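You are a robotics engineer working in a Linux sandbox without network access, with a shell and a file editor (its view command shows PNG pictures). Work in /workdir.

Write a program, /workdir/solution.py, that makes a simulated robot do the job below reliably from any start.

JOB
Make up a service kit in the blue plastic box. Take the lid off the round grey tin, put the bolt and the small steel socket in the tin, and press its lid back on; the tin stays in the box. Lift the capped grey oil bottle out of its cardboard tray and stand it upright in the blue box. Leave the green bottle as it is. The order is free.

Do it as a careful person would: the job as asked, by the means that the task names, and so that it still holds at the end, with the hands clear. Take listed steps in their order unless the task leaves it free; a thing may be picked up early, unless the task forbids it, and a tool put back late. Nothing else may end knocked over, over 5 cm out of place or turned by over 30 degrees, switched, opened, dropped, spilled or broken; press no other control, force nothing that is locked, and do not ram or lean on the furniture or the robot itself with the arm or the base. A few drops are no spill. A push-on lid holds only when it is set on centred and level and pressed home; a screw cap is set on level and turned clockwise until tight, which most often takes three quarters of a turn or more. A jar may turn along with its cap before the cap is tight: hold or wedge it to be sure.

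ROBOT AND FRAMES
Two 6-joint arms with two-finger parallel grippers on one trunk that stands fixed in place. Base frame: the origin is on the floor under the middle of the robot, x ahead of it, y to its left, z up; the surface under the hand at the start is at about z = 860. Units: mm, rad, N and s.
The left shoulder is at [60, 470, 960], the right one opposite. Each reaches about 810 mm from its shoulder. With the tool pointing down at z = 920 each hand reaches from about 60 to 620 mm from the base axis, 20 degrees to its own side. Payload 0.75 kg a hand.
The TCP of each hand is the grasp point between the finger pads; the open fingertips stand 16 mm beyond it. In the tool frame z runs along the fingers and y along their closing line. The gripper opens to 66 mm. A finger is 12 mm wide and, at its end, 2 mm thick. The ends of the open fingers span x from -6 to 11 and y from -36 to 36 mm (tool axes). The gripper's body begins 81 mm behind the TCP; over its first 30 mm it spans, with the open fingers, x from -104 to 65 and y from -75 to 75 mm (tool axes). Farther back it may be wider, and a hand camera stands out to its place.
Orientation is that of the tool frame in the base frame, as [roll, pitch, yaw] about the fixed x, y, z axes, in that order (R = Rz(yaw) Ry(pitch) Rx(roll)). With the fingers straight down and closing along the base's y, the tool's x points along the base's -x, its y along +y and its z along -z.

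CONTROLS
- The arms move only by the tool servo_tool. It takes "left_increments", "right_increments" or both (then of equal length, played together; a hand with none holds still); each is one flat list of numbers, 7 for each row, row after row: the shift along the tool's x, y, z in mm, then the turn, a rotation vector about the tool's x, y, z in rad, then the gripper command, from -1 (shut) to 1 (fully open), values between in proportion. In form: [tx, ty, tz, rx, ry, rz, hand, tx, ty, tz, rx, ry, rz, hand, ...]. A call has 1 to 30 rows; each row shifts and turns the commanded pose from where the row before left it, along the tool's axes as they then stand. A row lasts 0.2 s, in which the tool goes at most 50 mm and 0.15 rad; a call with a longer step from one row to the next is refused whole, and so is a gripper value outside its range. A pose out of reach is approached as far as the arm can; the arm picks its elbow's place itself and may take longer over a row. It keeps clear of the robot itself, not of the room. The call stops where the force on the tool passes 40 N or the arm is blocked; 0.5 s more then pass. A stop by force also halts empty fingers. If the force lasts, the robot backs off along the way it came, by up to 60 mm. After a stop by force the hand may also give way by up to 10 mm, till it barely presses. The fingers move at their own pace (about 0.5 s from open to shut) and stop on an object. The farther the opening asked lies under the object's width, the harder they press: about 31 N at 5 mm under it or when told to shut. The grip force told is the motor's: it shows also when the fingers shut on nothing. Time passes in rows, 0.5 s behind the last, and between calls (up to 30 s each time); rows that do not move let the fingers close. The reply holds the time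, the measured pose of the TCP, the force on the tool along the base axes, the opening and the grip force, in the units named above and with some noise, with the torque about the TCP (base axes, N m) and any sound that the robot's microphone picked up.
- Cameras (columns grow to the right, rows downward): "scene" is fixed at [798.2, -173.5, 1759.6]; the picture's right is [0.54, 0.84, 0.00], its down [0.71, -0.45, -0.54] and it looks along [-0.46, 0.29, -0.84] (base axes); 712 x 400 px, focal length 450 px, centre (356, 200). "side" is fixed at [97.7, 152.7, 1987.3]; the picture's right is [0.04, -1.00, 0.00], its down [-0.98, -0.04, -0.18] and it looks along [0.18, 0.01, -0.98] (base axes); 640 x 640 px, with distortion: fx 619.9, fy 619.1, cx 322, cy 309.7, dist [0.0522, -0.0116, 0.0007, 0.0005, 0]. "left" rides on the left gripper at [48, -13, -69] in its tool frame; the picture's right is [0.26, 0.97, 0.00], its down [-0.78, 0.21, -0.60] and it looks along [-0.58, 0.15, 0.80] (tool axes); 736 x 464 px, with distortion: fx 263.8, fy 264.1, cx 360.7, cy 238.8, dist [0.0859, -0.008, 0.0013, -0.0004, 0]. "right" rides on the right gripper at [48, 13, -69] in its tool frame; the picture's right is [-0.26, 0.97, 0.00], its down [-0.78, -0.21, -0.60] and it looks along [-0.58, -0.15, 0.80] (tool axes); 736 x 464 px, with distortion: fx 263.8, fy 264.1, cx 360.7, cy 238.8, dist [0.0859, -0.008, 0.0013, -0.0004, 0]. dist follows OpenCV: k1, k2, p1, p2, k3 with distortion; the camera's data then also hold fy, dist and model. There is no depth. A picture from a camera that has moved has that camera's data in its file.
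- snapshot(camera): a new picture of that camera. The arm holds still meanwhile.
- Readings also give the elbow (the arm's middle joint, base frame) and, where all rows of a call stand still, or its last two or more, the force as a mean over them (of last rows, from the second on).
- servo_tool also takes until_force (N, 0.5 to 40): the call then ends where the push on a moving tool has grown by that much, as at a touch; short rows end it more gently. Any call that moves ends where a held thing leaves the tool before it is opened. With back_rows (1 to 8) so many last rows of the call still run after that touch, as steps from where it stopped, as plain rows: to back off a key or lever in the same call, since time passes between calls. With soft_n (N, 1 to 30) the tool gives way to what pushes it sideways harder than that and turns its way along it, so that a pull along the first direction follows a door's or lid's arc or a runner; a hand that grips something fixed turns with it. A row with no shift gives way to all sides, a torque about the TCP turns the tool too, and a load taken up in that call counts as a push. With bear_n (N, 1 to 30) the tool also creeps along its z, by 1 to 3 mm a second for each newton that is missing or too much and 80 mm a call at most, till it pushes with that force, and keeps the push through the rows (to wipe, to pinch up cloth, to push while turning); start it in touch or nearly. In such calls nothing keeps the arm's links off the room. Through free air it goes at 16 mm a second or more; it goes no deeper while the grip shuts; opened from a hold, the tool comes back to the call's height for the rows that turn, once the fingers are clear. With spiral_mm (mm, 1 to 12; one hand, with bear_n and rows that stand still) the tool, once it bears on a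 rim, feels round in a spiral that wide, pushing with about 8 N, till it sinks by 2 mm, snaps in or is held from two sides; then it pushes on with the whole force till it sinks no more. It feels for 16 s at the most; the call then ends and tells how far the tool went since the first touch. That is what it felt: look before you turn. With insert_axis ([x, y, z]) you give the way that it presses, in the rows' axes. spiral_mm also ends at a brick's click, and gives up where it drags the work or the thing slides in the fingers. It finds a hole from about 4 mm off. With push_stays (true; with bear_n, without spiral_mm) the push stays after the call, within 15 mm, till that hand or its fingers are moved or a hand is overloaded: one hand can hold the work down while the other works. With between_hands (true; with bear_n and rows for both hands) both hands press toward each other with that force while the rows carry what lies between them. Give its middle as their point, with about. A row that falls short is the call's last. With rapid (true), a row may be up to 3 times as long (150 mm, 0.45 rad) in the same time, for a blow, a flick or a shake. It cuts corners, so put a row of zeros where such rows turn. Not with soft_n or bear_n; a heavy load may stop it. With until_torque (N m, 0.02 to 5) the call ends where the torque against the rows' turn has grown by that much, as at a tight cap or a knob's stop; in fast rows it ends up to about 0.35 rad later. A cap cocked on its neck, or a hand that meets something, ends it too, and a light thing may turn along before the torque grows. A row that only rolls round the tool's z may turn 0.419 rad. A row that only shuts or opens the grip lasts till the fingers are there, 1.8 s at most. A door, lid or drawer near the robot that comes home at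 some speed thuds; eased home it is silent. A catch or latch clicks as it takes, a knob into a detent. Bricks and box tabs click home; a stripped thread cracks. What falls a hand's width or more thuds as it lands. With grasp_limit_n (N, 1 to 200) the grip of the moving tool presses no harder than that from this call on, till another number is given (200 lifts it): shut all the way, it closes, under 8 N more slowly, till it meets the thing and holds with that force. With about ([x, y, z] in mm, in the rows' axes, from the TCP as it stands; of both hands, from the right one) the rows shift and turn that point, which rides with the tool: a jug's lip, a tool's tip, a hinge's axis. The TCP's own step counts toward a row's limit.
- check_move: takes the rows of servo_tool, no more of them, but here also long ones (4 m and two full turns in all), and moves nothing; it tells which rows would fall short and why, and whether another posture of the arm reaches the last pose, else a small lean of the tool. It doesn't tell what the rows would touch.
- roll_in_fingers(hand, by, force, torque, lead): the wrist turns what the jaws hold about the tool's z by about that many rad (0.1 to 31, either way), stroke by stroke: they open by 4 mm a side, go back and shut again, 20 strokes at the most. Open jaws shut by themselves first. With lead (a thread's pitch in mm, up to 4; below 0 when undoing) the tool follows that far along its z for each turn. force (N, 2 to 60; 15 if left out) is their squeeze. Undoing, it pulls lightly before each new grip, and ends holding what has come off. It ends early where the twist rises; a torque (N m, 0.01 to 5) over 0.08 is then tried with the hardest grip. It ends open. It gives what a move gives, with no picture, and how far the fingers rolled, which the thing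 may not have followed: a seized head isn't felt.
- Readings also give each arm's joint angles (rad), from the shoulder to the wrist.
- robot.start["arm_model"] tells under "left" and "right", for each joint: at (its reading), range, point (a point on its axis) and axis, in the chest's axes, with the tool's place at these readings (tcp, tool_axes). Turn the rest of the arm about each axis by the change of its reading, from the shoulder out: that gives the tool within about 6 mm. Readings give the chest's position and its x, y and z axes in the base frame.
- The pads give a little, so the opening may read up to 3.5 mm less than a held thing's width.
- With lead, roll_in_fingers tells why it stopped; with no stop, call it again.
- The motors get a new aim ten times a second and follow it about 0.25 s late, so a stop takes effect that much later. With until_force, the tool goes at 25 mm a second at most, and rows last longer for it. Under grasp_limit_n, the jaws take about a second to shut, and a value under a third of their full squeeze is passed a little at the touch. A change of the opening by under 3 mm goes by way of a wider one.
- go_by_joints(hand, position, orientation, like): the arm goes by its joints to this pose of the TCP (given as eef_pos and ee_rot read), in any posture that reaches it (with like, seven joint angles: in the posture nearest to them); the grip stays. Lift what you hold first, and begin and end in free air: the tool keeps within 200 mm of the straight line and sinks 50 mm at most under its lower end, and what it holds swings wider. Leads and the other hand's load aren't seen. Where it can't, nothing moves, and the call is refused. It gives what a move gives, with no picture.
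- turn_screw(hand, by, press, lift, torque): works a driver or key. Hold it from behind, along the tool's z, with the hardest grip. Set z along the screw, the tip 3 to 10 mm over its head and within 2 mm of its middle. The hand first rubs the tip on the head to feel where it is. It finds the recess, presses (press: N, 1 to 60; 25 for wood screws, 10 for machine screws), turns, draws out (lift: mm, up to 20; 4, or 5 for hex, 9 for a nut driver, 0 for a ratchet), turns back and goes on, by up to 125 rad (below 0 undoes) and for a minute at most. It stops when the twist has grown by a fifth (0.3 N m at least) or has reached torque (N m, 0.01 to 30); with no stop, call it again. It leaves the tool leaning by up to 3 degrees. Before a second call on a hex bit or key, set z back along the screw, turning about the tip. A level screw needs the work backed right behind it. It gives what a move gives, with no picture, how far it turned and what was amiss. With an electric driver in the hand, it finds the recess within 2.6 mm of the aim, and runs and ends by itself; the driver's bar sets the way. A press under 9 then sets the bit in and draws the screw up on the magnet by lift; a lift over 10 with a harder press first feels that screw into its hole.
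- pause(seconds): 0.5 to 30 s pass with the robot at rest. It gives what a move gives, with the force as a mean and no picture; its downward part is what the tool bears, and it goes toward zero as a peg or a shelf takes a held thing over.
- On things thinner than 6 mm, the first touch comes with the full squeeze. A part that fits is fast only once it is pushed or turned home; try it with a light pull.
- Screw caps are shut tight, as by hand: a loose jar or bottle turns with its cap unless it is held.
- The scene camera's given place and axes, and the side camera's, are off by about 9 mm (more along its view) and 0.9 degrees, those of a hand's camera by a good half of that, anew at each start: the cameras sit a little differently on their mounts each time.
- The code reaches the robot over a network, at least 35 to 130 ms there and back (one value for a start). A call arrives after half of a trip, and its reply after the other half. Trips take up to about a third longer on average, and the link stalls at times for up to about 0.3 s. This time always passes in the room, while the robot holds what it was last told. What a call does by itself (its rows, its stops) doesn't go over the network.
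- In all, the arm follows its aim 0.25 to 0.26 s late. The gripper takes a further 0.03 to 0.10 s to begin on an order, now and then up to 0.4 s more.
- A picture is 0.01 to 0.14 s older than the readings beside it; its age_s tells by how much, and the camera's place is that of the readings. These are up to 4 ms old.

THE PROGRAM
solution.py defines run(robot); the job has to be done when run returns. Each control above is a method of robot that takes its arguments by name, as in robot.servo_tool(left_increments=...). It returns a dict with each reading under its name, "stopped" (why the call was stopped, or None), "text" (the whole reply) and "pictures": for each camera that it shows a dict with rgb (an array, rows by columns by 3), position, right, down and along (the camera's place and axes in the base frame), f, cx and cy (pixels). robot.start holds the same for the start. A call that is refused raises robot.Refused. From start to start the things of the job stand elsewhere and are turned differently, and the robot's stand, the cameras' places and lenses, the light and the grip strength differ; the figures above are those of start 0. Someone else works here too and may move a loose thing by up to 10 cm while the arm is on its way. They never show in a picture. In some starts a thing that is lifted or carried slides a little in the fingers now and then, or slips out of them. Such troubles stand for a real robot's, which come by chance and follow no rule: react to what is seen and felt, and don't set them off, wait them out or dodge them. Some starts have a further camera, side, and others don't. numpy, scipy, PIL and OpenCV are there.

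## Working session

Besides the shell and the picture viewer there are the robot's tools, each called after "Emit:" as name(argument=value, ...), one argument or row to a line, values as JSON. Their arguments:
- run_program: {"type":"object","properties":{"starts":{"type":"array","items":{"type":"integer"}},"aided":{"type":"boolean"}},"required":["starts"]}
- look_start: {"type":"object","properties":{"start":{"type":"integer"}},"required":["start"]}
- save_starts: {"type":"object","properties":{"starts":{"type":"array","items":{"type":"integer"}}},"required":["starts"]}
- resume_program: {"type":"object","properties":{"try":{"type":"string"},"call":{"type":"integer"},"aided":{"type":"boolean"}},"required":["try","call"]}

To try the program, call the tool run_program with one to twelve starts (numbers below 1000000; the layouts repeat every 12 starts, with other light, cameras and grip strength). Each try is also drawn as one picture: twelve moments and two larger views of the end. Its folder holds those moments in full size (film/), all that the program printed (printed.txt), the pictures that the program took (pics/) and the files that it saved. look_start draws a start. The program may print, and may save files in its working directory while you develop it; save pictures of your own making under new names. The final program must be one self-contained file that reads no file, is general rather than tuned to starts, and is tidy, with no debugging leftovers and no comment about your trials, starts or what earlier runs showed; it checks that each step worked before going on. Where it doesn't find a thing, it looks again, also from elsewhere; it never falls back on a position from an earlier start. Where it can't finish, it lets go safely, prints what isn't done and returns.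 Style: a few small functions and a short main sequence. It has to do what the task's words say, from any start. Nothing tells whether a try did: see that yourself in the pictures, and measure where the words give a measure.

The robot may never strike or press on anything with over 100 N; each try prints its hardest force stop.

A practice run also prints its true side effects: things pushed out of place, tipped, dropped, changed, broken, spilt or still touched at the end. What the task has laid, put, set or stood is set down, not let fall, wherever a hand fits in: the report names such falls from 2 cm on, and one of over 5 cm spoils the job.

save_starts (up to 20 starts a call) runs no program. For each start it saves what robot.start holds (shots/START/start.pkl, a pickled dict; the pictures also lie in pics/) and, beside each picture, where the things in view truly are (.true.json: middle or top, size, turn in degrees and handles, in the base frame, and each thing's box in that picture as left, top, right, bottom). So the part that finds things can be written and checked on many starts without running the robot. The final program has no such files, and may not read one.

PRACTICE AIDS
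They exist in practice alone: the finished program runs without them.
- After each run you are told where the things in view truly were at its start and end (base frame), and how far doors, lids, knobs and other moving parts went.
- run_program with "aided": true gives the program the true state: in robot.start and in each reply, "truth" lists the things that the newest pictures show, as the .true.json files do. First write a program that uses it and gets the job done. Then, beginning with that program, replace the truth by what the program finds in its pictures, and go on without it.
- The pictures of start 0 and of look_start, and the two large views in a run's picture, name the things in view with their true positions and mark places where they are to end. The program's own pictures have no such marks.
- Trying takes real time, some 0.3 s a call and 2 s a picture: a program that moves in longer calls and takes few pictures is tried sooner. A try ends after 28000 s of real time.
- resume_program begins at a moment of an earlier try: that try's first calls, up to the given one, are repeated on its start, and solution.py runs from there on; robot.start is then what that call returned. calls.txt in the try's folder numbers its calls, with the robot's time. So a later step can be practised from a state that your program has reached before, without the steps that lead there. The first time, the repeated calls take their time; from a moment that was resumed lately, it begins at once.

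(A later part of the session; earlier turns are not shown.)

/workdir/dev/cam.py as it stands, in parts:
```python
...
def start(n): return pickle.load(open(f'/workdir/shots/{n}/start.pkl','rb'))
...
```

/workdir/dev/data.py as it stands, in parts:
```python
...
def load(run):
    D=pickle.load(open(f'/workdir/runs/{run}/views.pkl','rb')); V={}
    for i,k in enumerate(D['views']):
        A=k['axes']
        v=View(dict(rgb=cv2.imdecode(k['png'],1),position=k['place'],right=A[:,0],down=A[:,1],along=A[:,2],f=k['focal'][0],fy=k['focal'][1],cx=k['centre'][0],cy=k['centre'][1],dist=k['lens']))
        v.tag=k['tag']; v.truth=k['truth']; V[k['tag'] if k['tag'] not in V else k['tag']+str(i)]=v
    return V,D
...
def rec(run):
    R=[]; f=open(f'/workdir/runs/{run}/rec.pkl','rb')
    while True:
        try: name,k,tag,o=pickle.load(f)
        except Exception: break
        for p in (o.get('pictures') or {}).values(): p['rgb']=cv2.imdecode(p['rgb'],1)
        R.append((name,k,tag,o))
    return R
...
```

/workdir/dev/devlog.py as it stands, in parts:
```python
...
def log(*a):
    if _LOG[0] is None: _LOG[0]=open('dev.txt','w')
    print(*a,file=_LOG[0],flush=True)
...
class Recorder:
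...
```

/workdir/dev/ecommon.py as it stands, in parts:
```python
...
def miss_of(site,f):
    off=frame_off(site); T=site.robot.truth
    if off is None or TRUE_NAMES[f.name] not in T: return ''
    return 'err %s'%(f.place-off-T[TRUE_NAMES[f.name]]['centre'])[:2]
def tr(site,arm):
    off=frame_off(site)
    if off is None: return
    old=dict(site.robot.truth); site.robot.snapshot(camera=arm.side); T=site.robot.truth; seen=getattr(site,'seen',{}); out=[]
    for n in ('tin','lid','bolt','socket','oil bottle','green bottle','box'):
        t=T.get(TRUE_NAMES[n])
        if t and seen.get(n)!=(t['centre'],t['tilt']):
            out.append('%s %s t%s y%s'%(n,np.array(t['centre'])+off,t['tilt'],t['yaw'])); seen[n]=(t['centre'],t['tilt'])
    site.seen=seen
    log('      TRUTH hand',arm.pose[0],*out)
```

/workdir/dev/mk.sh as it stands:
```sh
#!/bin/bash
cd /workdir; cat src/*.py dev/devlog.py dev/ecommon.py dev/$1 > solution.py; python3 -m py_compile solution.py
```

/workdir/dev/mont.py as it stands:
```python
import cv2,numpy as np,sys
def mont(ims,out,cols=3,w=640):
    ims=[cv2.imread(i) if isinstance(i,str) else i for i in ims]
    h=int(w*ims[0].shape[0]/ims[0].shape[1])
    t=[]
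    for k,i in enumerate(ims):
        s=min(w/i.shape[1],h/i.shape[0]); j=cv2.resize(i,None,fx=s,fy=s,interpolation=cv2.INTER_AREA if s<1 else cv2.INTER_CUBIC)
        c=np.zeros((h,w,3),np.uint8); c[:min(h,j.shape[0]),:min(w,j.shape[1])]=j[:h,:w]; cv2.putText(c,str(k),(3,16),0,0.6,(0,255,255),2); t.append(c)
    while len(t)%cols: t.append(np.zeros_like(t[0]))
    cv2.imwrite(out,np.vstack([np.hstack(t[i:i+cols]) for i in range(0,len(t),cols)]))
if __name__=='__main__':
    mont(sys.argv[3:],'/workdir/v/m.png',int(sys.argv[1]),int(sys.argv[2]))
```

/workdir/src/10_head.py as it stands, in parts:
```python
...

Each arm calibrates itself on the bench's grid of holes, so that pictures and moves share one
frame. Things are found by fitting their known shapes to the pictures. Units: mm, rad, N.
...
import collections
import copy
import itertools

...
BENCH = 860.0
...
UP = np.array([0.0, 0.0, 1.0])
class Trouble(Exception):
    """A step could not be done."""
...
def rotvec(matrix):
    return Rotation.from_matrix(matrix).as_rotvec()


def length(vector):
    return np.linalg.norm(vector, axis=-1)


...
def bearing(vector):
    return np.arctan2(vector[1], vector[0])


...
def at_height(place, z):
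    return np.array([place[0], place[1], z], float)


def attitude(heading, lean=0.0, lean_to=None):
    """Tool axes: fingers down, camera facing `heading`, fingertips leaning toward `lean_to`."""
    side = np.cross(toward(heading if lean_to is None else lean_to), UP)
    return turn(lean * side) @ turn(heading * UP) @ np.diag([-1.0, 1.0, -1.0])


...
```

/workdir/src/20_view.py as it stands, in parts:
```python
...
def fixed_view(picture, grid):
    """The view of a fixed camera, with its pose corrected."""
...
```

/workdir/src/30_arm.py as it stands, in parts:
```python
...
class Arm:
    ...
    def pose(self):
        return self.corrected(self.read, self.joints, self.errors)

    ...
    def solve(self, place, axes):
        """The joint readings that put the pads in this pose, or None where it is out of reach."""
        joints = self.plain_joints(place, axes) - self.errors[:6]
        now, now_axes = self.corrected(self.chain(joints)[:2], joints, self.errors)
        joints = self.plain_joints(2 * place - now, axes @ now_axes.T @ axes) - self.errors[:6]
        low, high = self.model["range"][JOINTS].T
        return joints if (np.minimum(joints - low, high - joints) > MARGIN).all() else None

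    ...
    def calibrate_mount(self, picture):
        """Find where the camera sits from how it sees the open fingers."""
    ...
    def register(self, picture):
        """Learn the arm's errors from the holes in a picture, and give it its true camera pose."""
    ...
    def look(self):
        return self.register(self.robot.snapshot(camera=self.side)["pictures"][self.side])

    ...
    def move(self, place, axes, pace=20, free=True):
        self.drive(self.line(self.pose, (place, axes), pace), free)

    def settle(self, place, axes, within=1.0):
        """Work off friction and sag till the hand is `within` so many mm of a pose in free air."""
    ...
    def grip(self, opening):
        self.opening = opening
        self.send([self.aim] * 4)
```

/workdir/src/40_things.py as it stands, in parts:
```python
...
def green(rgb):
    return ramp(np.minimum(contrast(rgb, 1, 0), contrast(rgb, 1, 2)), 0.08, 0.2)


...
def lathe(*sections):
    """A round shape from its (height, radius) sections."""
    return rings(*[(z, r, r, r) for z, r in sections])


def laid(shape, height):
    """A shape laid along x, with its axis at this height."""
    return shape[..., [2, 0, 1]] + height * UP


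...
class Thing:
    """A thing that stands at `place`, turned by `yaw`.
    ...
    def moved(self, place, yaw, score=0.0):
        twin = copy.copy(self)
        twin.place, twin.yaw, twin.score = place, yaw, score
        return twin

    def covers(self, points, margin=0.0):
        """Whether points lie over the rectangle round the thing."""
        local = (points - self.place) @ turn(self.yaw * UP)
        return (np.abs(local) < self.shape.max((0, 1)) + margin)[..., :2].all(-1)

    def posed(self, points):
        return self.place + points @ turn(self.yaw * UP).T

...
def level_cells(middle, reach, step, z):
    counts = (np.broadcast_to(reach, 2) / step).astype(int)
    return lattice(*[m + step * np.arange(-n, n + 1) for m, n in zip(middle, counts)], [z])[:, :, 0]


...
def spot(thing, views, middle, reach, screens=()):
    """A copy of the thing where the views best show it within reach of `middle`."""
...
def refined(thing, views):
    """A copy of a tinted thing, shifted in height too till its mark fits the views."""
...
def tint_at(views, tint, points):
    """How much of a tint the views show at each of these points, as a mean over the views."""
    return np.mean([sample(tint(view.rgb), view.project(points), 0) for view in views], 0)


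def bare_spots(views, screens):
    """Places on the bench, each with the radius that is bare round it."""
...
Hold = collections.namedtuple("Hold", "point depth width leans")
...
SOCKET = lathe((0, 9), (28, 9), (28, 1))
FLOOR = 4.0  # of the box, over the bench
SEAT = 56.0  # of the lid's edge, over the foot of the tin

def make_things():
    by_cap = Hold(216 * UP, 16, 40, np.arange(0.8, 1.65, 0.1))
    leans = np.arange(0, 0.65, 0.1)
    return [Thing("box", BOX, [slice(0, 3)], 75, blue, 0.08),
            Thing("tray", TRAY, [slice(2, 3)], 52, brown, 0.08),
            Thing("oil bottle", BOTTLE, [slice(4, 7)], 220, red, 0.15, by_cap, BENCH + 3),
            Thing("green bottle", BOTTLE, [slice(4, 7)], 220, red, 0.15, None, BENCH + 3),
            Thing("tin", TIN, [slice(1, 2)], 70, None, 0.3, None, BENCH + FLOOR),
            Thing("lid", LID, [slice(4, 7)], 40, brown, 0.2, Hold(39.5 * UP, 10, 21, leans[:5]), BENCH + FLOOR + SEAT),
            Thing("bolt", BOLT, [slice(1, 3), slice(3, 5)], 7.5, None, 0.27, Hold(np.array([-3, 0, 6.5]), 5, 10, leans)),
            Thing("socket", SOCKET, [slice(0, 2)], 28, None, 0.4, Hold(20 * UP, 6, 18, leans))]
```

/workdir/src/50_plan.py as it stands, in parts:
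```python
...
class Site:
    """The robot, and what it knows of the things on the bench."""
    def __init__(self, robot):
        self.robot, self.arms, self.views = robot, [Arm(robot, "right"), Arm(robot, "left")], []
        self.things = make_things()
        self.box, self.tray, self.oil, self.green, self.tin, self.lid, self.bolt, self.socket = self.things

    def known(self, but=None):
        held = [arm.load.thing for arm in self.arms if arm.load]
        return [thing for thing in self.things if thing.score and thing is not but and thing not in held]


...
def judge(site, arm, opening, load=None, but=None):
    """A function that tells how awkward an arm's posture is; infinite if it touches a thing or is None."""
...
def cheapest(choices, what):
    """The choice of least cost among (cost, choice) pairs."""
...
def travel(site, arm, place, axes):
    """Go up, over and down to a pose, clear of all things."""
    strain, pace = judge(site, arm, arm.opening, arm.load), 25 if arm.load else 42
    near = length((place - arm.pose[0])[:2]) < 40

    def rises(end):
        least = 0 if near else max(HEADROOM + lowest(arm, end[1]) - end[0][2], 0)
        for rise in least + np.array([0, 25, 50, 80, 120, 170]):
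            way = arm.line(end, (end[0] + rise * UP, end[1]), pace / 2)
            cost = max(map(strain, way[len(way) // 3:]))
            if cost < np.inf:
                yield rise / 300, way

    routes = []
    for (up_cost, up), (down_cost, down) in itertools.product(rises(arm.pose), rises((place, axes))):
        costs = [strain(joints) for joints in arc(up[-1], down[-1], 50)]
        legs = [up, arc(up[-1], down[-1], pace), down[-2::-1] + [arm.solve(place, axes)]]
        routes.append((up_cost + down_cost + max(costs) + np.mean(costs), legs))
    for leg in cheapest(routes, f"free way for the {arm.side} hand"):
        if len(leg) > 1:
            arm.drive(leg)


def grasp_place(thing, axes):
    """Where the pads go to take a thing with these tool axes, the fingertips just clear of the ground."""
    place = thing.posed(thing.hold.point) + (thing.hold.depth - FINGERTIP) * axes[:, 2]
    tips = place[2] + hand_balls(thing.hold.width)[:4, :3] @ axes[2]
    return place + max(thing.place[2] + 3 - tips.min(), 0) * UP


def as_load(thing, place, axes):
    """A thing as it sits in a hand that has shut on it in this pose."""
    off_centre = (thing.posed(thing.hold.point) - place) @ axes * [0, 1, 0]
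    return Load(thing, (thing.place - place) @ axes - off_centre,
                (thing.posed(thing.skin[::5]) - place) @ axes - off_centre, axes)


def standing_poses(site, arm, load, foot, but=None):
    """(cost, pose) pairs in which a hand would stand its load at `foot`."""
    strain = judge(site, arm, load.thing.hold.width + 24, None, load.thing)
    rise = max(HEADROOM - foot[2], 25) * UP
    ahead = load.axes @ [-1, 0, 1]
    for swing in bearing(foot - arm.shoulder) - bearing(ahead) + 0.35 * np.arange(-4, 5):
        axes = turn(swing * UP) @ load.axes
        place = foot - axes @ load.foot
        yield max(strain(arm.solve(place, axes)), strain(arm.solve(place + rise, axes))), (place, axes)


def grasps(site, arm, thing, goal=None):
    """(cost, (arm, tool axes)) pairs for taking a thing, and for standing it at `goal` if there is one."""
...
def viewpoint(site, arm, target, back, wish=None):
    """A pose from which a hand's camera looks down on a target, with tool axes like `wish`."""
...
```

```bash
cd /workdir; python - <<'E'
s=open('src/40_things.py').read()
s=s.replace('''def make_things():''','''def socket_forms():
    """The socket standing, and lying on its side."""
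    return [Thing("socket", SOCKET, [slice(0, 2)], 28, None, 0.4, Hold(20 * UP, 6, 18, LEANS)),
            Thing("socket", laid(SOCKET - 14 * UP, 9), [slice(0, 2)], 9, None, 0.4, Hold(9 * UP, 7, 18, LEANS))]


def make_things():''')
s=s.replace("    leans = np.arange(0, 0.65, 0.1)\n","").replace("leans[:5]","LEANS[:5]").replace("5, 10, leans)),","5, 10, LEANS)),")
s=s.replace('''            Thing("socket", SOCKET, [slice(0, 2)], 28, None, 0.4, Hold(20 * UP, 6, 18, leans))]''','''            socket_forms()[0]]''')
s=s.replace("FLOOR = 4.0","LEANS = np.arange(0, 0.65, 0.1)\nFLOOR = 4.0")
s=s.replace('''    def covers(self''','''    def become(self, found):
        """Take on the place and form of what was found, if that is sure enough; tell whether it is."""
        if found.score >= self.enough:
            vars(self).update(vars(found))
        return found.score >= self.enough

    def covers(self''')
open('src/40_things.py','w').write(s)
E
cat > src/60_work.py <<'E'


# ---------------------------------------------------------------- looking

# Poses for looking the bench over with the left hand, as x, y, z, heading and lean; the last is its rest.
ROUND = [(300, 110, 1120, -1.3, 0), (230, 200, 1120, -0.6, -0.1), (280, 330, 1130, 0.1, 0), (220, 420, 1135, -0.9, 0.1)]
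WORK_AREA = (400, 0), (200, 450)  # its middle and its reach


def go_to(site, arm, stop):
    x, y, z, heading, lean = stop * np.array([1, *[np.sign(arm.shoulder[1]), 1] * 2])
    if length(arm.pose[0] - [x, y, z]) > 20:
        travel(site, arm, np.array([x, y, z]), attitude(heading, lean))


def rest(site, arm):
    go_to(site, arm, ROUND[-1])


def survey(site):
    """Take pictures of the whole bench with every camera."""
    site.views = []
    for arm in site.arms:
        for stop in ROUND:
            go_to(site, arm, stop)
            site.views.append(arm.look())
    for camera in sorted({"scene", "side"} & set(site.robot.start["pictures"])):
        site.views.append(fixed_view(site.robot.snapshot(camera=camera)["pictures"][camera], site.arms[0].grid))


def see(site, thing, views, middle, reach, forms=None):
    """Note where the views show a thing, in one of its forms, within reach of `middle`; tell whether they do."""
    found = max((spot(form, views, middle, reach, site.known(thing)) for form in forms or [thing]), key=score_of)
    log('   see', thing.name, len(views), found.place, np.degrees(found.yaw).round(), round(found.score, 2), 'h', found.height, miss_of(site, found))  # DEV
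    return thing.become(found)


def score_of(thing):
    return thing.score


def ground(site, place):
    """The place on the bench, or on the floor of the box or tray, that lies under this one."""
    return at_height(place, BENCH + FLOOR * (site.box.covers(place) or site.tray.covers(place)))


def find_bottles(site):
    """Find the red caps, and tell the bottles apart by the colour under them."""
    caps = []
    site.oil.score = site.green.score = 0
    for _ in range(2):
        caps.append(spot(site.oil, site.views, (420, 180), (200, 450), caps))
    for cap in caps:
        greenish = tint_at(site.views, green, cap.posed(lathe((150, 20), (165, 20)))).mean()
        bottle = site.green if greenish > 0.1 else site.oil
        log('   cap', cap.place, cap.score, greenish, refined(cap, site.views).place, refined(cap, site.views).score)  # DEV
        if not bottle.score:
            bottle.become(bottle.moved(ground(site, cap.place), 0, cap.score))


def find_lid(site):
    """Find the lid by its knob, at any height, and the tin under it or else by its rim."""
    lid, tin = site.lid, site.tin
    guesses = [spot(lid.moved(z * UP, 0), site.views, *WORK_AREA) for z in BENCH + np.arange(0, 81, 20)]
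    found = max((refined(guess, site.views) for guess in guesses), key=score_of)
    log('   lid', [(g.place, round(g.score, 2)) for g in guesses], found.place, found.score)  # DEV
    lid.score = 0
    if lid.become(found) and site.box.covers(lid.place) and abs(lid.place[2] - SEAT - tin.place[2]) < 3:
        tin.place, tin.score = at_height(lid.place, tin.place[2]), lid.score
    else:
        see(site, tin, site.views, site.box.place, 110)


def find_part(site, part):
    part.score = 0
    forms = socket_forms() if part is site.socket else [part.moved(BENCH * UP, 0)]
    if see(site, part, site.views, *WORK_AREA, forms):
        part.place = ground(site, part.place)


def find_things(site):
    survey(site)
    see(site, site.box, site.views, *WORK_AREA)
    see(site, site.tray, site.views, (430, 200), (130, 400))
    find_bottles(site)
    find_lid(site)
    for part in site.loose:
        find_part(site, part)


def look_at(site, arm, target, back, wish=None):
    arm.opening = OPEN
    travel(site, arm, *viewpoint(site, arm, target, back, wish))
    return arm.look()


# ---------------------------------------------------------------- handling

def close_in(site, arm, thing, axes):
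    """Bring the open fingers up to a thing, looking twice on the way; False if it has been moved."""
    log('PICK', thing.name, arm.side, np.degrees([bearing(axes @ [-1, 0, 1]), np.arccos(-axes[2, 2])]))  # DEV
    planned, steep = thing.posed(thing.marks[0]), axes[2, 2] < -0.8

    def in_place(seen):
        if not seen:
            raise Trouble(f"the {thing.name} is not where it was")
        return cKDTree(planned).query(thing.posed(thing.marks[0]))[0].max() < 10

    view = look_at(site, arm, thing.posed(thing.hold.point), 110, axes if steep else None)
    if not in_place(see(site, thing, [view], thing.place, 120)):
        return False
    arm.opening = thing.hold.width + 26
    ready = grasp_place(thing, axes) - 40 * axes[:, 2]
    travel(site, arm, ready, axes)
    arm.settle(ready, axes, 3)
    view = arm.look()
    if not steep: log('   refined', refined(thing, [view]).place - thing.place, refined(thing, [view]).score)  # DEV
    return in_place(see(site, thing, [view], thing.place, 25) if steep else thing.become(refined(thing, [view])))


def pick(site, arm, thing, axes):
    """Slide the fingers round a thing, grip it and lift it clear."""
    place = grasp_place(thing, axes)
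    for back, pace in ((6, 12), (0, 4)):
        arm.move(place - back * axes[:, 2], axes, pace)
        arm.settle(place - back * axes[:, 2], axes, 1.5)
    arm.grip(0)
    log('   gripped', arm.width, arm.pose[0] - place)  # DEV
    if not -4.5 < arm.width - thing.hold.width < 3:
        raise Trouble(f"the fingers missed the {thing.name}")
    arm.load = as_load(thing, place, axes)
    arm.load = as_load(thing, *arm.pose)
    arm.move(place + 30 * UP, axes, 6)
    log('   lifted', arm.width, arm.pose[0] - place); tr(site, arm)  # DEV


def release(arm, wider):
    """Open the fingers by so much, and draw them back."""
    arm.load = None
    arm.grip(min(arm.width + wider, OPEN))
    place, axes = arm.pose
    arm.move(place - 45 * axes[:, 2], axes, 10)


def put(site, arm, foot, over=15, push=5):
    """Stand the load at `foot`, coming from so many mm over it and pushing so many on."""
    thing = arm.load.thing
    place, axes = cheapest(standing_poses(site, arm, arm.load, foot), f"way to set the {thing.name} down")
    log('PUT', thing.name, foot, place)  # DEV
    travel(site, arm, place + (over + 12) * UP, axes)
    arm.look()
    arm.move(place + over * UP, axes, 6)
    arm.settle(at_height(place, arm.pose[0][2]), axes)
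    tr(site, arm)  # DEV
    arm.move(place - push * UP, axes, 4, free=False)
    log('   down', arm.pose[0] - place, np.degrees(rotvec(arm.pose[1] @ axes.T)), arm.force); tr(site, arm)  # DEV
    arm.move(*arm.pose, free=False)
    thing.place, thing.yaw = foot, thing.yaw + rotvec(axes @ arm.load.axes.T)[2]
    release(arm, 26)
    tr(site, arm)  # DEV


def let_go(site, arm):
    """Free a hand: put its load back, or failing that lower it till it rests."""
    with contextlib.suppress(Trouble):
        if arm.load:
            put(site, arm, arm.load.thing.place)
    with contextlib.suppress(Trouble):
        height = np.inf
        while arm.load and arm.pose[0][2] < height - 3:
            height = arm.pose[0][2]
            arm.move(arm.pose[0] - 10 * UP, arm.pose[1], 5, free=False)
    if arm.opening == 0:
        release(arm, 20)


def bare_place(site, room, arms):
    """A place on the bench with so much bare room round it, within easy reach of these arms."""
    places, rooms = bare_spots(site.views, site.known())
    reach = np.max([length(places - arm.shoulder) for arm in arms], 0)
    costs = np.maximum(reach, 400) - 4 * np.minimum(rooms, room + 30)
    costs[(rooms < room) | (reach < 300) | site.box.covers(places) | site.tray.covers(places)] = np.inf
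    return cheapest(zip(costs, places), "bare place on the bench")


def take(site, thing, arms, goal=None):
    """Lift a thing with one of these arms, which can stand it at `goal`; the other may have to pass it on."""
    def choices(arms, goal):
        return [choice for arm in arms for choice in grasps(site, arm, thing, goal) if choice[0] < np.inf]

    for _ in range(5):
        if not thing.score:
            raise Trouble(f"the {thing.name} is not to be seen")
        direct = choices(arms, goal)
        between = None if direct else bare_place(site, thing.radius + 8, site.arms)
        arm, axes = cheapest(direct or choices(site.arms, between), f"way to take the {thing.name}")
        rest(site, site.arms[arm is site.arms[0]])
        if close_in(site, arm, thing, axes):
            pick(site, arm, thing, axes)
            if direct:
                return arm
            put(site, arm, between)
    raise Trouble(f"the {thing.name} does not stay in place")


# ---------------------------------------------------------------- the job

def tin_arm(site):
    return min(site.arms, key=lambda arm: length(arm.shoulder - site.tin.place))


def look_into_tin(site):
    arm = tin_arm(site)
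    view = look_at(site, arm, site.tin.place + 70 * UP, 70)
    if not see(site, site.tin, [view], site.tin.place, 100):
        raise Trouble("the open tin is not to be seen")
    return view


def open_tin(site):
    aside = bare_place(site, 55, [tin_arm(site)])
    put(site, take(site, site.lid, [tin_arm(site)], aside), aside)
    look_into_tin(site)


def fill_tin(site, part):
    arm = take(site, part, [tin_arm(site)])
    strain, outward = judge(site, arm, arm.width), bearing(site.tin.place - arm.shoulder)
    rim = site.tin.place + 70 * UP
    axes = cheapest([(max(strain(arm.solve(rim + rise * UP, axes)) for rise in (30, 60)) + 2 * lean, axes)
                     for lean in np.arange(0, 0.5, 0.05) for axes in [attitude(outward, lean)]], "way into the tin")
    travel(site, arm, rim - 55 * axes[:, 2], axes)
    arm.look()
    arm.settle(rim - 55 * axes[:, 2], axes, 1.5)
    arm.move(rim + 28 * axes[:, 2], axes, 8, free=False)
    log('   in tin', arm.pose[0] - rim - 28 * axes[:, 2], arm.width); tr(site, arm)  # DEV
    release(arm, 9)
    part.score = 0
    site.loose.remove(part)
    look_into_tin(site)
    tr(site, arm)  # DEV


def close_tin(site):
    if site.lid.place[2] > BENCH + 8:
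        open_tin(site)
    seat = site.tin.place + SEAT * UP
    arm = take(site, site.lid, [tin_arm(site)], seat)
    put(site, arm, seat, 22, 18)
    outward = bearing(seat - arm.shoulder)
    views = [look_at(site, arm, seat + 40 * UP, 70, attitude(outward + swing, 0.2)) for swing in (-1, 1)]
    found = refined(site.lid, views)
    log('   seated', found.place - seat, found.score); tr(site, arm)  # DEV
    if found.score < 0.5 or np.abs(found.place - seat).max() > 3.5:
        raise Trouble("the lid is not home")


def room_in_box(site):
    """The place on the floor of the box that lies farthest from its walls and from the tin."""
    cells = level_cells((0, 0), (130, 80), 2, FLOOR).reshape(-1, 3)
    from_walls = np.min([132, 82] - np.abs(cells[:, :2]), 1)
    from_tin = length((site.box.posed(cells) - site.tin.place)[:, :2]) - 46
    return site.box.posed(cells[(np.minimum(from_walls, from_tin) - 0.2 * np.abs(cells[:, 1])).argmax()])


def move_bottle(site):
    goal = room_in_box(site)
    arm = take(site, site.oil, site.arms, goal)
    put(site, arm, goal, 20, 8)
    if not see(site, site.oil, [look_at(site, arm, goal + 216 * UP, 110)], goal, 20):
        raise Trouble("the oil bottle does not stand in the box")
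    tr(site, arm)  # DEV


def persist(site, step, *things):
    """Do a step; after trouble let go, look at everything afresh and try again. Tell whether it got done."""
    for _ in range(5):
        try:
            if not site.views:
                for arm in site.arms:
                    let_go(site, arm)
                find_things(site)
            step(site, *things)
            return True
        except Trouble as trouble:
            print(trouble)
            log('TROUBLE', trouble)  # DEV
            site.views = []
    return False


def run(robot):
    robot = Recorder(robot)  # DEV
    site = Site(robot)
    for arm in site.arms:
        arm.grid = site.arms[0].grid
        arm.calibrate_mount(robot.start["pictures"][arm.side])
        arm.register(robot.start["pictures"][arm.side])
    done = {}
    if persist(site, open_tin):
        done["bolt in the tin"] = persist(site, fill_tin, site.bolt)
        done["socket in the tin"] = persist(site, fill_tin, site.socket)
        done["lid on"] = persist(site, close_tin)
    done["bottle"] = persist(site, move_bottle)
    print(done)
    for arm in site.arms:
        rest(site, arm)
    tr(site, None)  # DEV
E
python - <<'E'
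s=open('/workdir/src/50_plan.py').read()
s=s.replace("self.socket = self.things\n","self.socket = self.things\n        self.loose = [self.bolt, self.socket]  # the parts that are not yet in the tin\n")
s=s.replace("thing.hold.width + 24","thing.hold.width + 26")
s=s.replace("judge(site, arm, arm.opening, arm.load), 25","judge(site, arm, max(arm.opening, arm.width), arm.load), 25")
open('/workdir/src/50_plan.py','w').write(s)
s=open('/workdir/src/60_work.py').read()
s=s.replace("    arm.load = as_load(thing, place, axes)\n","").replace("    arm.grip(0)\n    log","    load = as_load(thing, *arm.pose)\n    arm.grip(0)\n    log").replace("arm.load = as_load(thing, *arm.pose)","arm.load = load")
s=s.replace("arm.opening = thing.hold.width + 26","arm.opening = min(thing.hold.width + 26, OPEN)")
open('/workdir/src/60_work.py','w').write(s)
s=open('/workdir/src/10_head.py').read()
s=s.replace("import copy\n","import contextlib\nimport copy\n")
open('/workdir/src/10_head.py','w').write(s)
s=open('/workdir/dev/ecommon.py').read()
s=s.replace("site.robot.snapshot(camera=arm.side)","site.robot.snapshot(camera=arm.side if arm else 'scene')").replace("arm.pose[0],*out","arm and arm.pose[0],*out")
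open('/workdir/dev/ecommon.py','w').write(s)
E
bash dev/mk.sh none.py
```

```text
(no output)
```

Emit:
run_program(
  starts=[0],
  aided=true,
)

```text
start 0: the program ran to its end; ended at 453 s after 200 calls; force stops 0; side effects: none; picture: runs/013_start0/film.png
truly, at the start (base frame, mm): bolt tin middle [450.0, -130.0, 899.0], turned -90.0 degrees; bolt middle [275.0, -54.0, 869.0], turned -31.0 degrees; socket middle [259.0, 136.0, 874.0], turned -120.0 degrees; slideway oil bottle middle [443.0, 230.0, 974.0], turned -92.0 degrees; box top [450.0, -70.0, 864.0], turned -90.0 degrees; coolant bottle middle [464.0, 490.0, 974.0], turned -131.0 degrees; lid middle [443.0, 230.0, 1078.0], turned -92.0 degrees; lid middle [450.0, -130.0, 942.0], turned -90.0 degrees; parts box middle [450.0, -70.0, 897.0], turned -90.0 degrees; spare cardboard tray middle [430.0, 340.0, 886.0], turned 0.0 degrees; inspection card middle [595.0, -190.0, 860.0], turned -86.0 degrees; lid middle [464.0, 490.0, 1078.0], turned -131.0 degrees
truly, at the end (base frame, mm): bolt tin middle [453.0, -132.0, 899.0], turned -91.0 degrees; bolt middle [462.0, -127.0, 877.0], turned 41.0 degrees; socket middle [476.0, -132.0, 882.0], turned 18.0 degrees; slideway oil bottle middle [448.0, -19.0, 975.0], turned -108.0 degrees; box top [450.0, -70.0, 864.0], turned -90.0 degrees; coolant bottle middle [464.0, 490.0, 974.0], turned -131.0 degrees; lid middle [464.0, 490.0, 1078.0], turned -131.0 degrees; tarnished aluminium block middle [330.0, -500.0, 870.0], turned -90.0 degrees; spare cardboard tray middle [430.0, 340.0, 886.0], turned 0.0 degrees; aluminium block middle [450.0, -500.0, 870.0], turned -90.0 degrees; lid middle [454.0, -133.0, 941.0], turned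 -90.0 degrees; aluminium block middle [597.0, 435.0, 908.0], turned -90.0 degrees
truly, parts that move: degreaser bottle trigger turns from 0 (shut) to 20 (open) degrees: -0 at the start, -0 to -0 on the way, -0 at the end; bench scale tare button slides from 0 (shut) to 2 (open) mm: -0 at the start, -0 to -0 on the way, -0 at the end
{'bolt in the tin': True, 'socket in the tin': True, 'lid on': True, 'bottle': True}
```

```bash
cd /workdir/runs; grep -v "settle\|chose" $(ls -d 013*)/dev.txt | cut -c1-260
```

```text
   see box 10 [445. -74. 860.] 90.0 0.23 h 75 err [-1.1 -0.7]
   see tray 10 [424.7 333.3 860. ] 90.0 0.22 h 52 err [-1.3 -3.3]
   cap [439.5 226.5 863. ] 0.5137100627088248 0.0 [439.1 226.6 863.6] 0.7471698113207547
   cap [462. 488. 863.] 0.5132400804276261 0.3951609 [459.9 486.2 864.5] 0.7052631578947368
   lid [(array([528.5, 139.5, 860. ]), np.float64(0.11)), (array([509.5, 127. , 880. ]), np.float64(0.11)), (array([ 461., -132.,  900.]), np.float64(0.17)), (array([ 446. , -133.5,  920. ]), np.float64(0.67)), (array([ 432., -135.,  940.]), np.float64(0.22))]
   see bolt 10 [272. -57. 860.] 329.0 0.39 h 7.5 err [1.  0.4]
   see socket 10 [255.5 132.5 860. ] 0.0 0.52 h 28 err [ 0.5 -0.1]
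PICK lid right [41.1  5.7]
   see lid 1 [ 445.8 -132.8  919.5] 0.0 0.86 h 40 err [-0.2  0.6]
   see lid 1 [ 446.3 -132.8  919.5] 0.0 0.91 h 40 err [0.3 0.6]
   heard pop None 108.4
   gripped 19.2 [-0.6 -0.3  1.3]
   lifted 19.2 [-0.5 -0.8 26.1]
      TRUTH hand [ 445.4 -134.   991.1] tin [ 446.  -134.4  899. ] t0 y-90.0 lid [ 446.  -134.4  968. ] t0 y-90.0 bolt [271.  -57.4 869. ] t0 y-31.0 socket [255.  132.6 874. ] t0 y-120.0 oil bottle [439.  226.6 974. ] t0 y-92.0 green bottle [460.  486.6 974. ]
PUT lid [ 310. -330.  860.] [ 308.9 -330.6  905.7]
      TRUTH hand [ 309.3 -330.6  921. ] lid [ 310.  -331.4  898. ] t0 y-102.0
   down [ 0.6  1.  -1. ] [ 0.3 -0.4 -0.1] [ 2.   0.1 23.7]
      TRUTH hand [ 309.5 -329.7  904.7] lid [ 310.  -330.4  882. ] t0 y-102.0
      TRUTH hand [ 302.3 -331.3  949.3] lid [ 310.  -329.4  882. ] t0 y-102.0
   see tin 1 [ 445.7 -134.4  864. ] 0.0 0.56 h 70 err [-0.3 -0.1]
PICK bolt right [-30.9   0. ]
   see bolt 1 [272.5 -57.5 860. ] 331.0 0.59 h 7.5 err [ 1.5 -0.1]
   see bolt 1 [272. -57. 860.] 331.0 0.56 h 7.5 err [1.  0.4]
   gripped 8.4 [-0.4  0.  -0.9]
   lifted 8.4 [-0.6 -0.5 23.9]
      TRUTH hand [268.7 -56.  901.4] bolt [271.  -58.4 894. ] t1 y-32.0
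   in tin [1.3 0.8 0. ] 8.4
      TRUTH hand [ 448.1 -132.8  906.1] bolt [ 453.  -131.4  899. ] t6 y40.0
   see tin 1 [ 445.7 -134.4  864. ] 0.0 0.59 h 70 err [-0.3 -0.1]
      TRUTH hand [ 439.  -142.4 1008.3] bolt [ 455.  -128.4  877. ] t0 y42.0
PICK socket right [72.  34.4]
   see socket 1 [255.5 132.5 860. ] 0.0 0.79 h 28 err [ 0.5 -0.1]
   see socket 1 [255.5 133.  860. ] 0.0 0.88 h 28 err [0.5 0.4]
   gripped 17.6 [-1.2  0.1 -0.3]
   lifted 17.6 [-1.8 -0.7 24. ]
      TRUTH hand [251.9 126.9 912.2] socket [254.  131.6 899. ] t1 y-120.0
   in tin [2.2 1.1 4.7] 17.2
      TRUTH hand [ 449.  -132.4  910.7] socket [ 447.  -135.4  896. ] t31 y-152.0
   see tin 1 [ 448.6 -135.   864. ] 0.0 0.42 h 70 err [-0.4 -0.7]
      TRUTH hand [ 439.1 -143.1 1006.4] tin [ 449.  -134.4  899. ] t0 y-91.0 bolt [ 458.  -129.4  877. ] t0 y41.0 socket [ 471.  -133.4  882. ] t119 y17.0
PICK lid right [29.3  5.7]
   see lid 1 [ 310. -330.  860.] -12.0 0.86 h 40 err [-0.  -0.6]
   see lid 1 [ 310.5 -329.5  860. ] -12.0 0.9 h 40 err [ 0.5 -0.1]
   gripped 19.2 [-1.1  0.5 -1.3]
   lifted 19.2 [-1.  -0.6 29.3]
      TRUTH hand [ 309.  -330.4  934.8] lid [ 310.  -331.4  912. ] t0 y-102.0
PUT lid [ 448.6 -135.   920. ] [ 447.8 -135.7  965.1]
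      TRUTH hand [ 447.4 -135.5  981.2] lid [ 449.  -136.4  959. ] t0 y-90.0
   heard snap None 331.7
   down [ 0.7  0.4 -2.3] [ 1.1 -1.5 -0.1] [11.2  8.  20.6]
      TRUTH hand [ 448.4 -135.3  962.8] tin [ 449.  -135.4  899. ] t0 y-91.0 lid [ 449.  -135.4  942. ] t0 y-90.0 bolt [ 458.  -130.4  877. ] t0 y41.0 socket [ 472.  -134.4  882. ] t118 y18.0
   heard pop None 332.8
   heard snap None 334.4
      TRUTH hand [ 443.  -140.2 1010.8] lid [ 450.  -136.4  941. ] t0 y-90.0 socket [ 472.  -135.4  882. ] t118 y18.0
   seated [ 1.3 -0.8 -0.3] 0.95
      TRUTH hand [ 452.7 -158.  1032.5]
PICK oil bottle left [-32.7  57.3]
   see oil bottle 1 [439.  226.5 864. ] 0.0 0.76 h 220 err [-0.  -0.1]
   refined [ 1.   0.3 -0.2] 0.975
   gripped 37.6 [-0.9  0.6  0.4]
   lifted 37.6 [ 0.1  1.9 18.2]
      TRUTH hand [ 440.1  228.6 1098. ] oil bottle [439.  228.6 992. ] t0 y-91.0
PUT oil bottle [444.6 -16.  864. ] [ 444.9  -16.4 1080.7]
      TRUTH hand [ 445.1  -16.5 1101.9] oil bottle [443.  -18.4 997. ] t2 y-108.0
   down [0.9 0.3 1.7] [-0.9 -0.8 -0.1] [ 4.7 -7.3  4.4]
      TRUTH hand [ 445.8  -16.1 1082.4] oil bottle [444.  -18.4 977. ] t2 y-108.0
      TRUTH hand [ 421.3   15.1 1127.1] oil bottle [444.  -22.4 975. ] t0 y-108.0
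   see oil bottle 1 [445.6 -23.5 864. ] -19.0 0.76 h 220 err [ 1.6 -1.2]
      TRUTH hand [ 385.3   63.6 1173.3]
      TRUTH hand None
```

View /workdir/runs/013_start0/film.png

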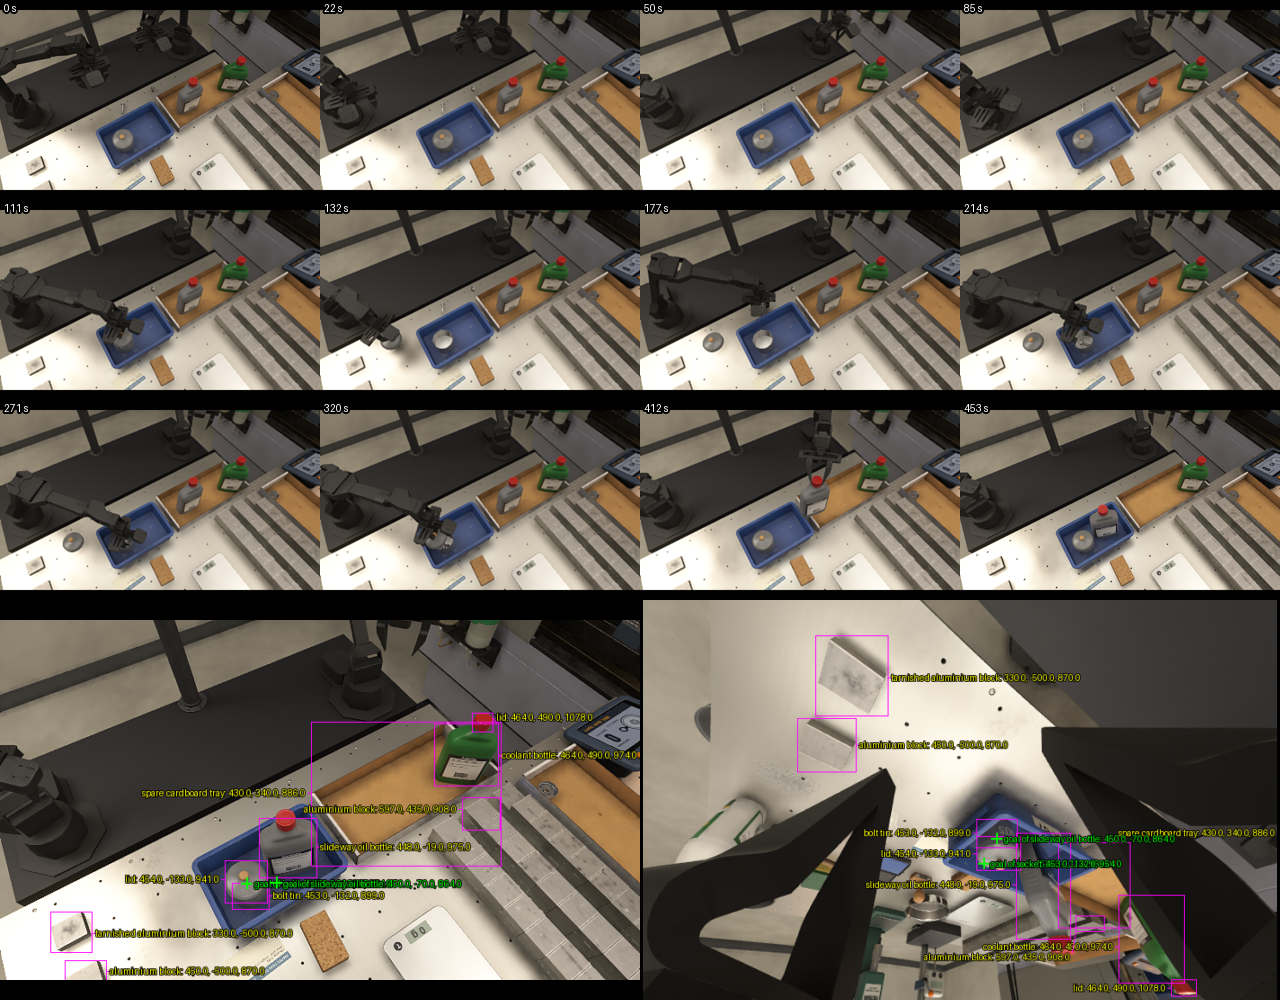

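```bash
cd /workdir/dev; grep -n "33[01234]\.[0-9] s\|32[6-9]\.[0-9] s" ../runs/013_start0/calls.txt | head -12; python - <<'E'
from data import *
R=rec('013_start0')
for i,(n,k,tag,o) in enumerate(R):
    if n=='servo_tool' and 326<o['time_s']<338:
        print(i,o['time_s'],np.reshape(k['right_increments'],(-1,7))[:,:3].sum(0),o['right_eef_pos'],o['right_width'],o['right_wrist_force'],o.get('heard'))
E
cd ../runs/013_start0/pics; ls *right.png | tr '\n' ' '
```

```text
144:144 327.0 s servo_tool
145:145 328.2 s servo_tool
146:146 328.3 s snapshot
147:147 331.7 s servo_tool
148:148 331.8 s snapshot
149:149 332.8 s servo_tool
150:150 334.4 s servo_tool
144 327.0 [ 1.4 -0.9 -0.2] [453.1, -130.5, 980.8] 19.2 [19.6, 17.2, 4.5] None
145 328.2 [ 0.5 -1.  -1.6] [452.9, -131.6, 982.8] 19.2 [19.6, 16.5, 3.5] None
147 331.7 [ 5.6 -2.6 48.9] [454.0, -131.6, 964.5] 18.8 [11.2, 8.0, 20.6] snap
149 332.8 [ -4.2   2.8 -31.1] [454.0, -131.8, 964.9] 18.8 [6.2, 4.8, -4.0] pop
150 334.4 [0. 0. 0.] [454.2, -131.4, 966.8] 44.8 [18.5, 14.9, 2.7] snap
151 336.6 [ -2.9   0.  -50.8] [448.4, -136.3, 1012.5] 44.8 [-1.2, -1.3, -8.7] None
000_right.png 003_right.png 006_right.png 009_right.png 013_right.png 034_right.png 036_right.png 051_right.png 059_right.png 066_right.png 069_right.png 073_right.png 078_right.png 082_right.png 084_right.png 091_right.png 097_right.png 102_right.png 108_right.png 109_right.png 112_right.png 117_right.png 132_right.png 137_right.png 147_right.png 152_right.png 153_right.png 157_right.png 160_right.png 166_right.png 172_right.png 176_right.png 178_right.png 182_right.png 185_right.png 188_right.png 189_right.png 
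```

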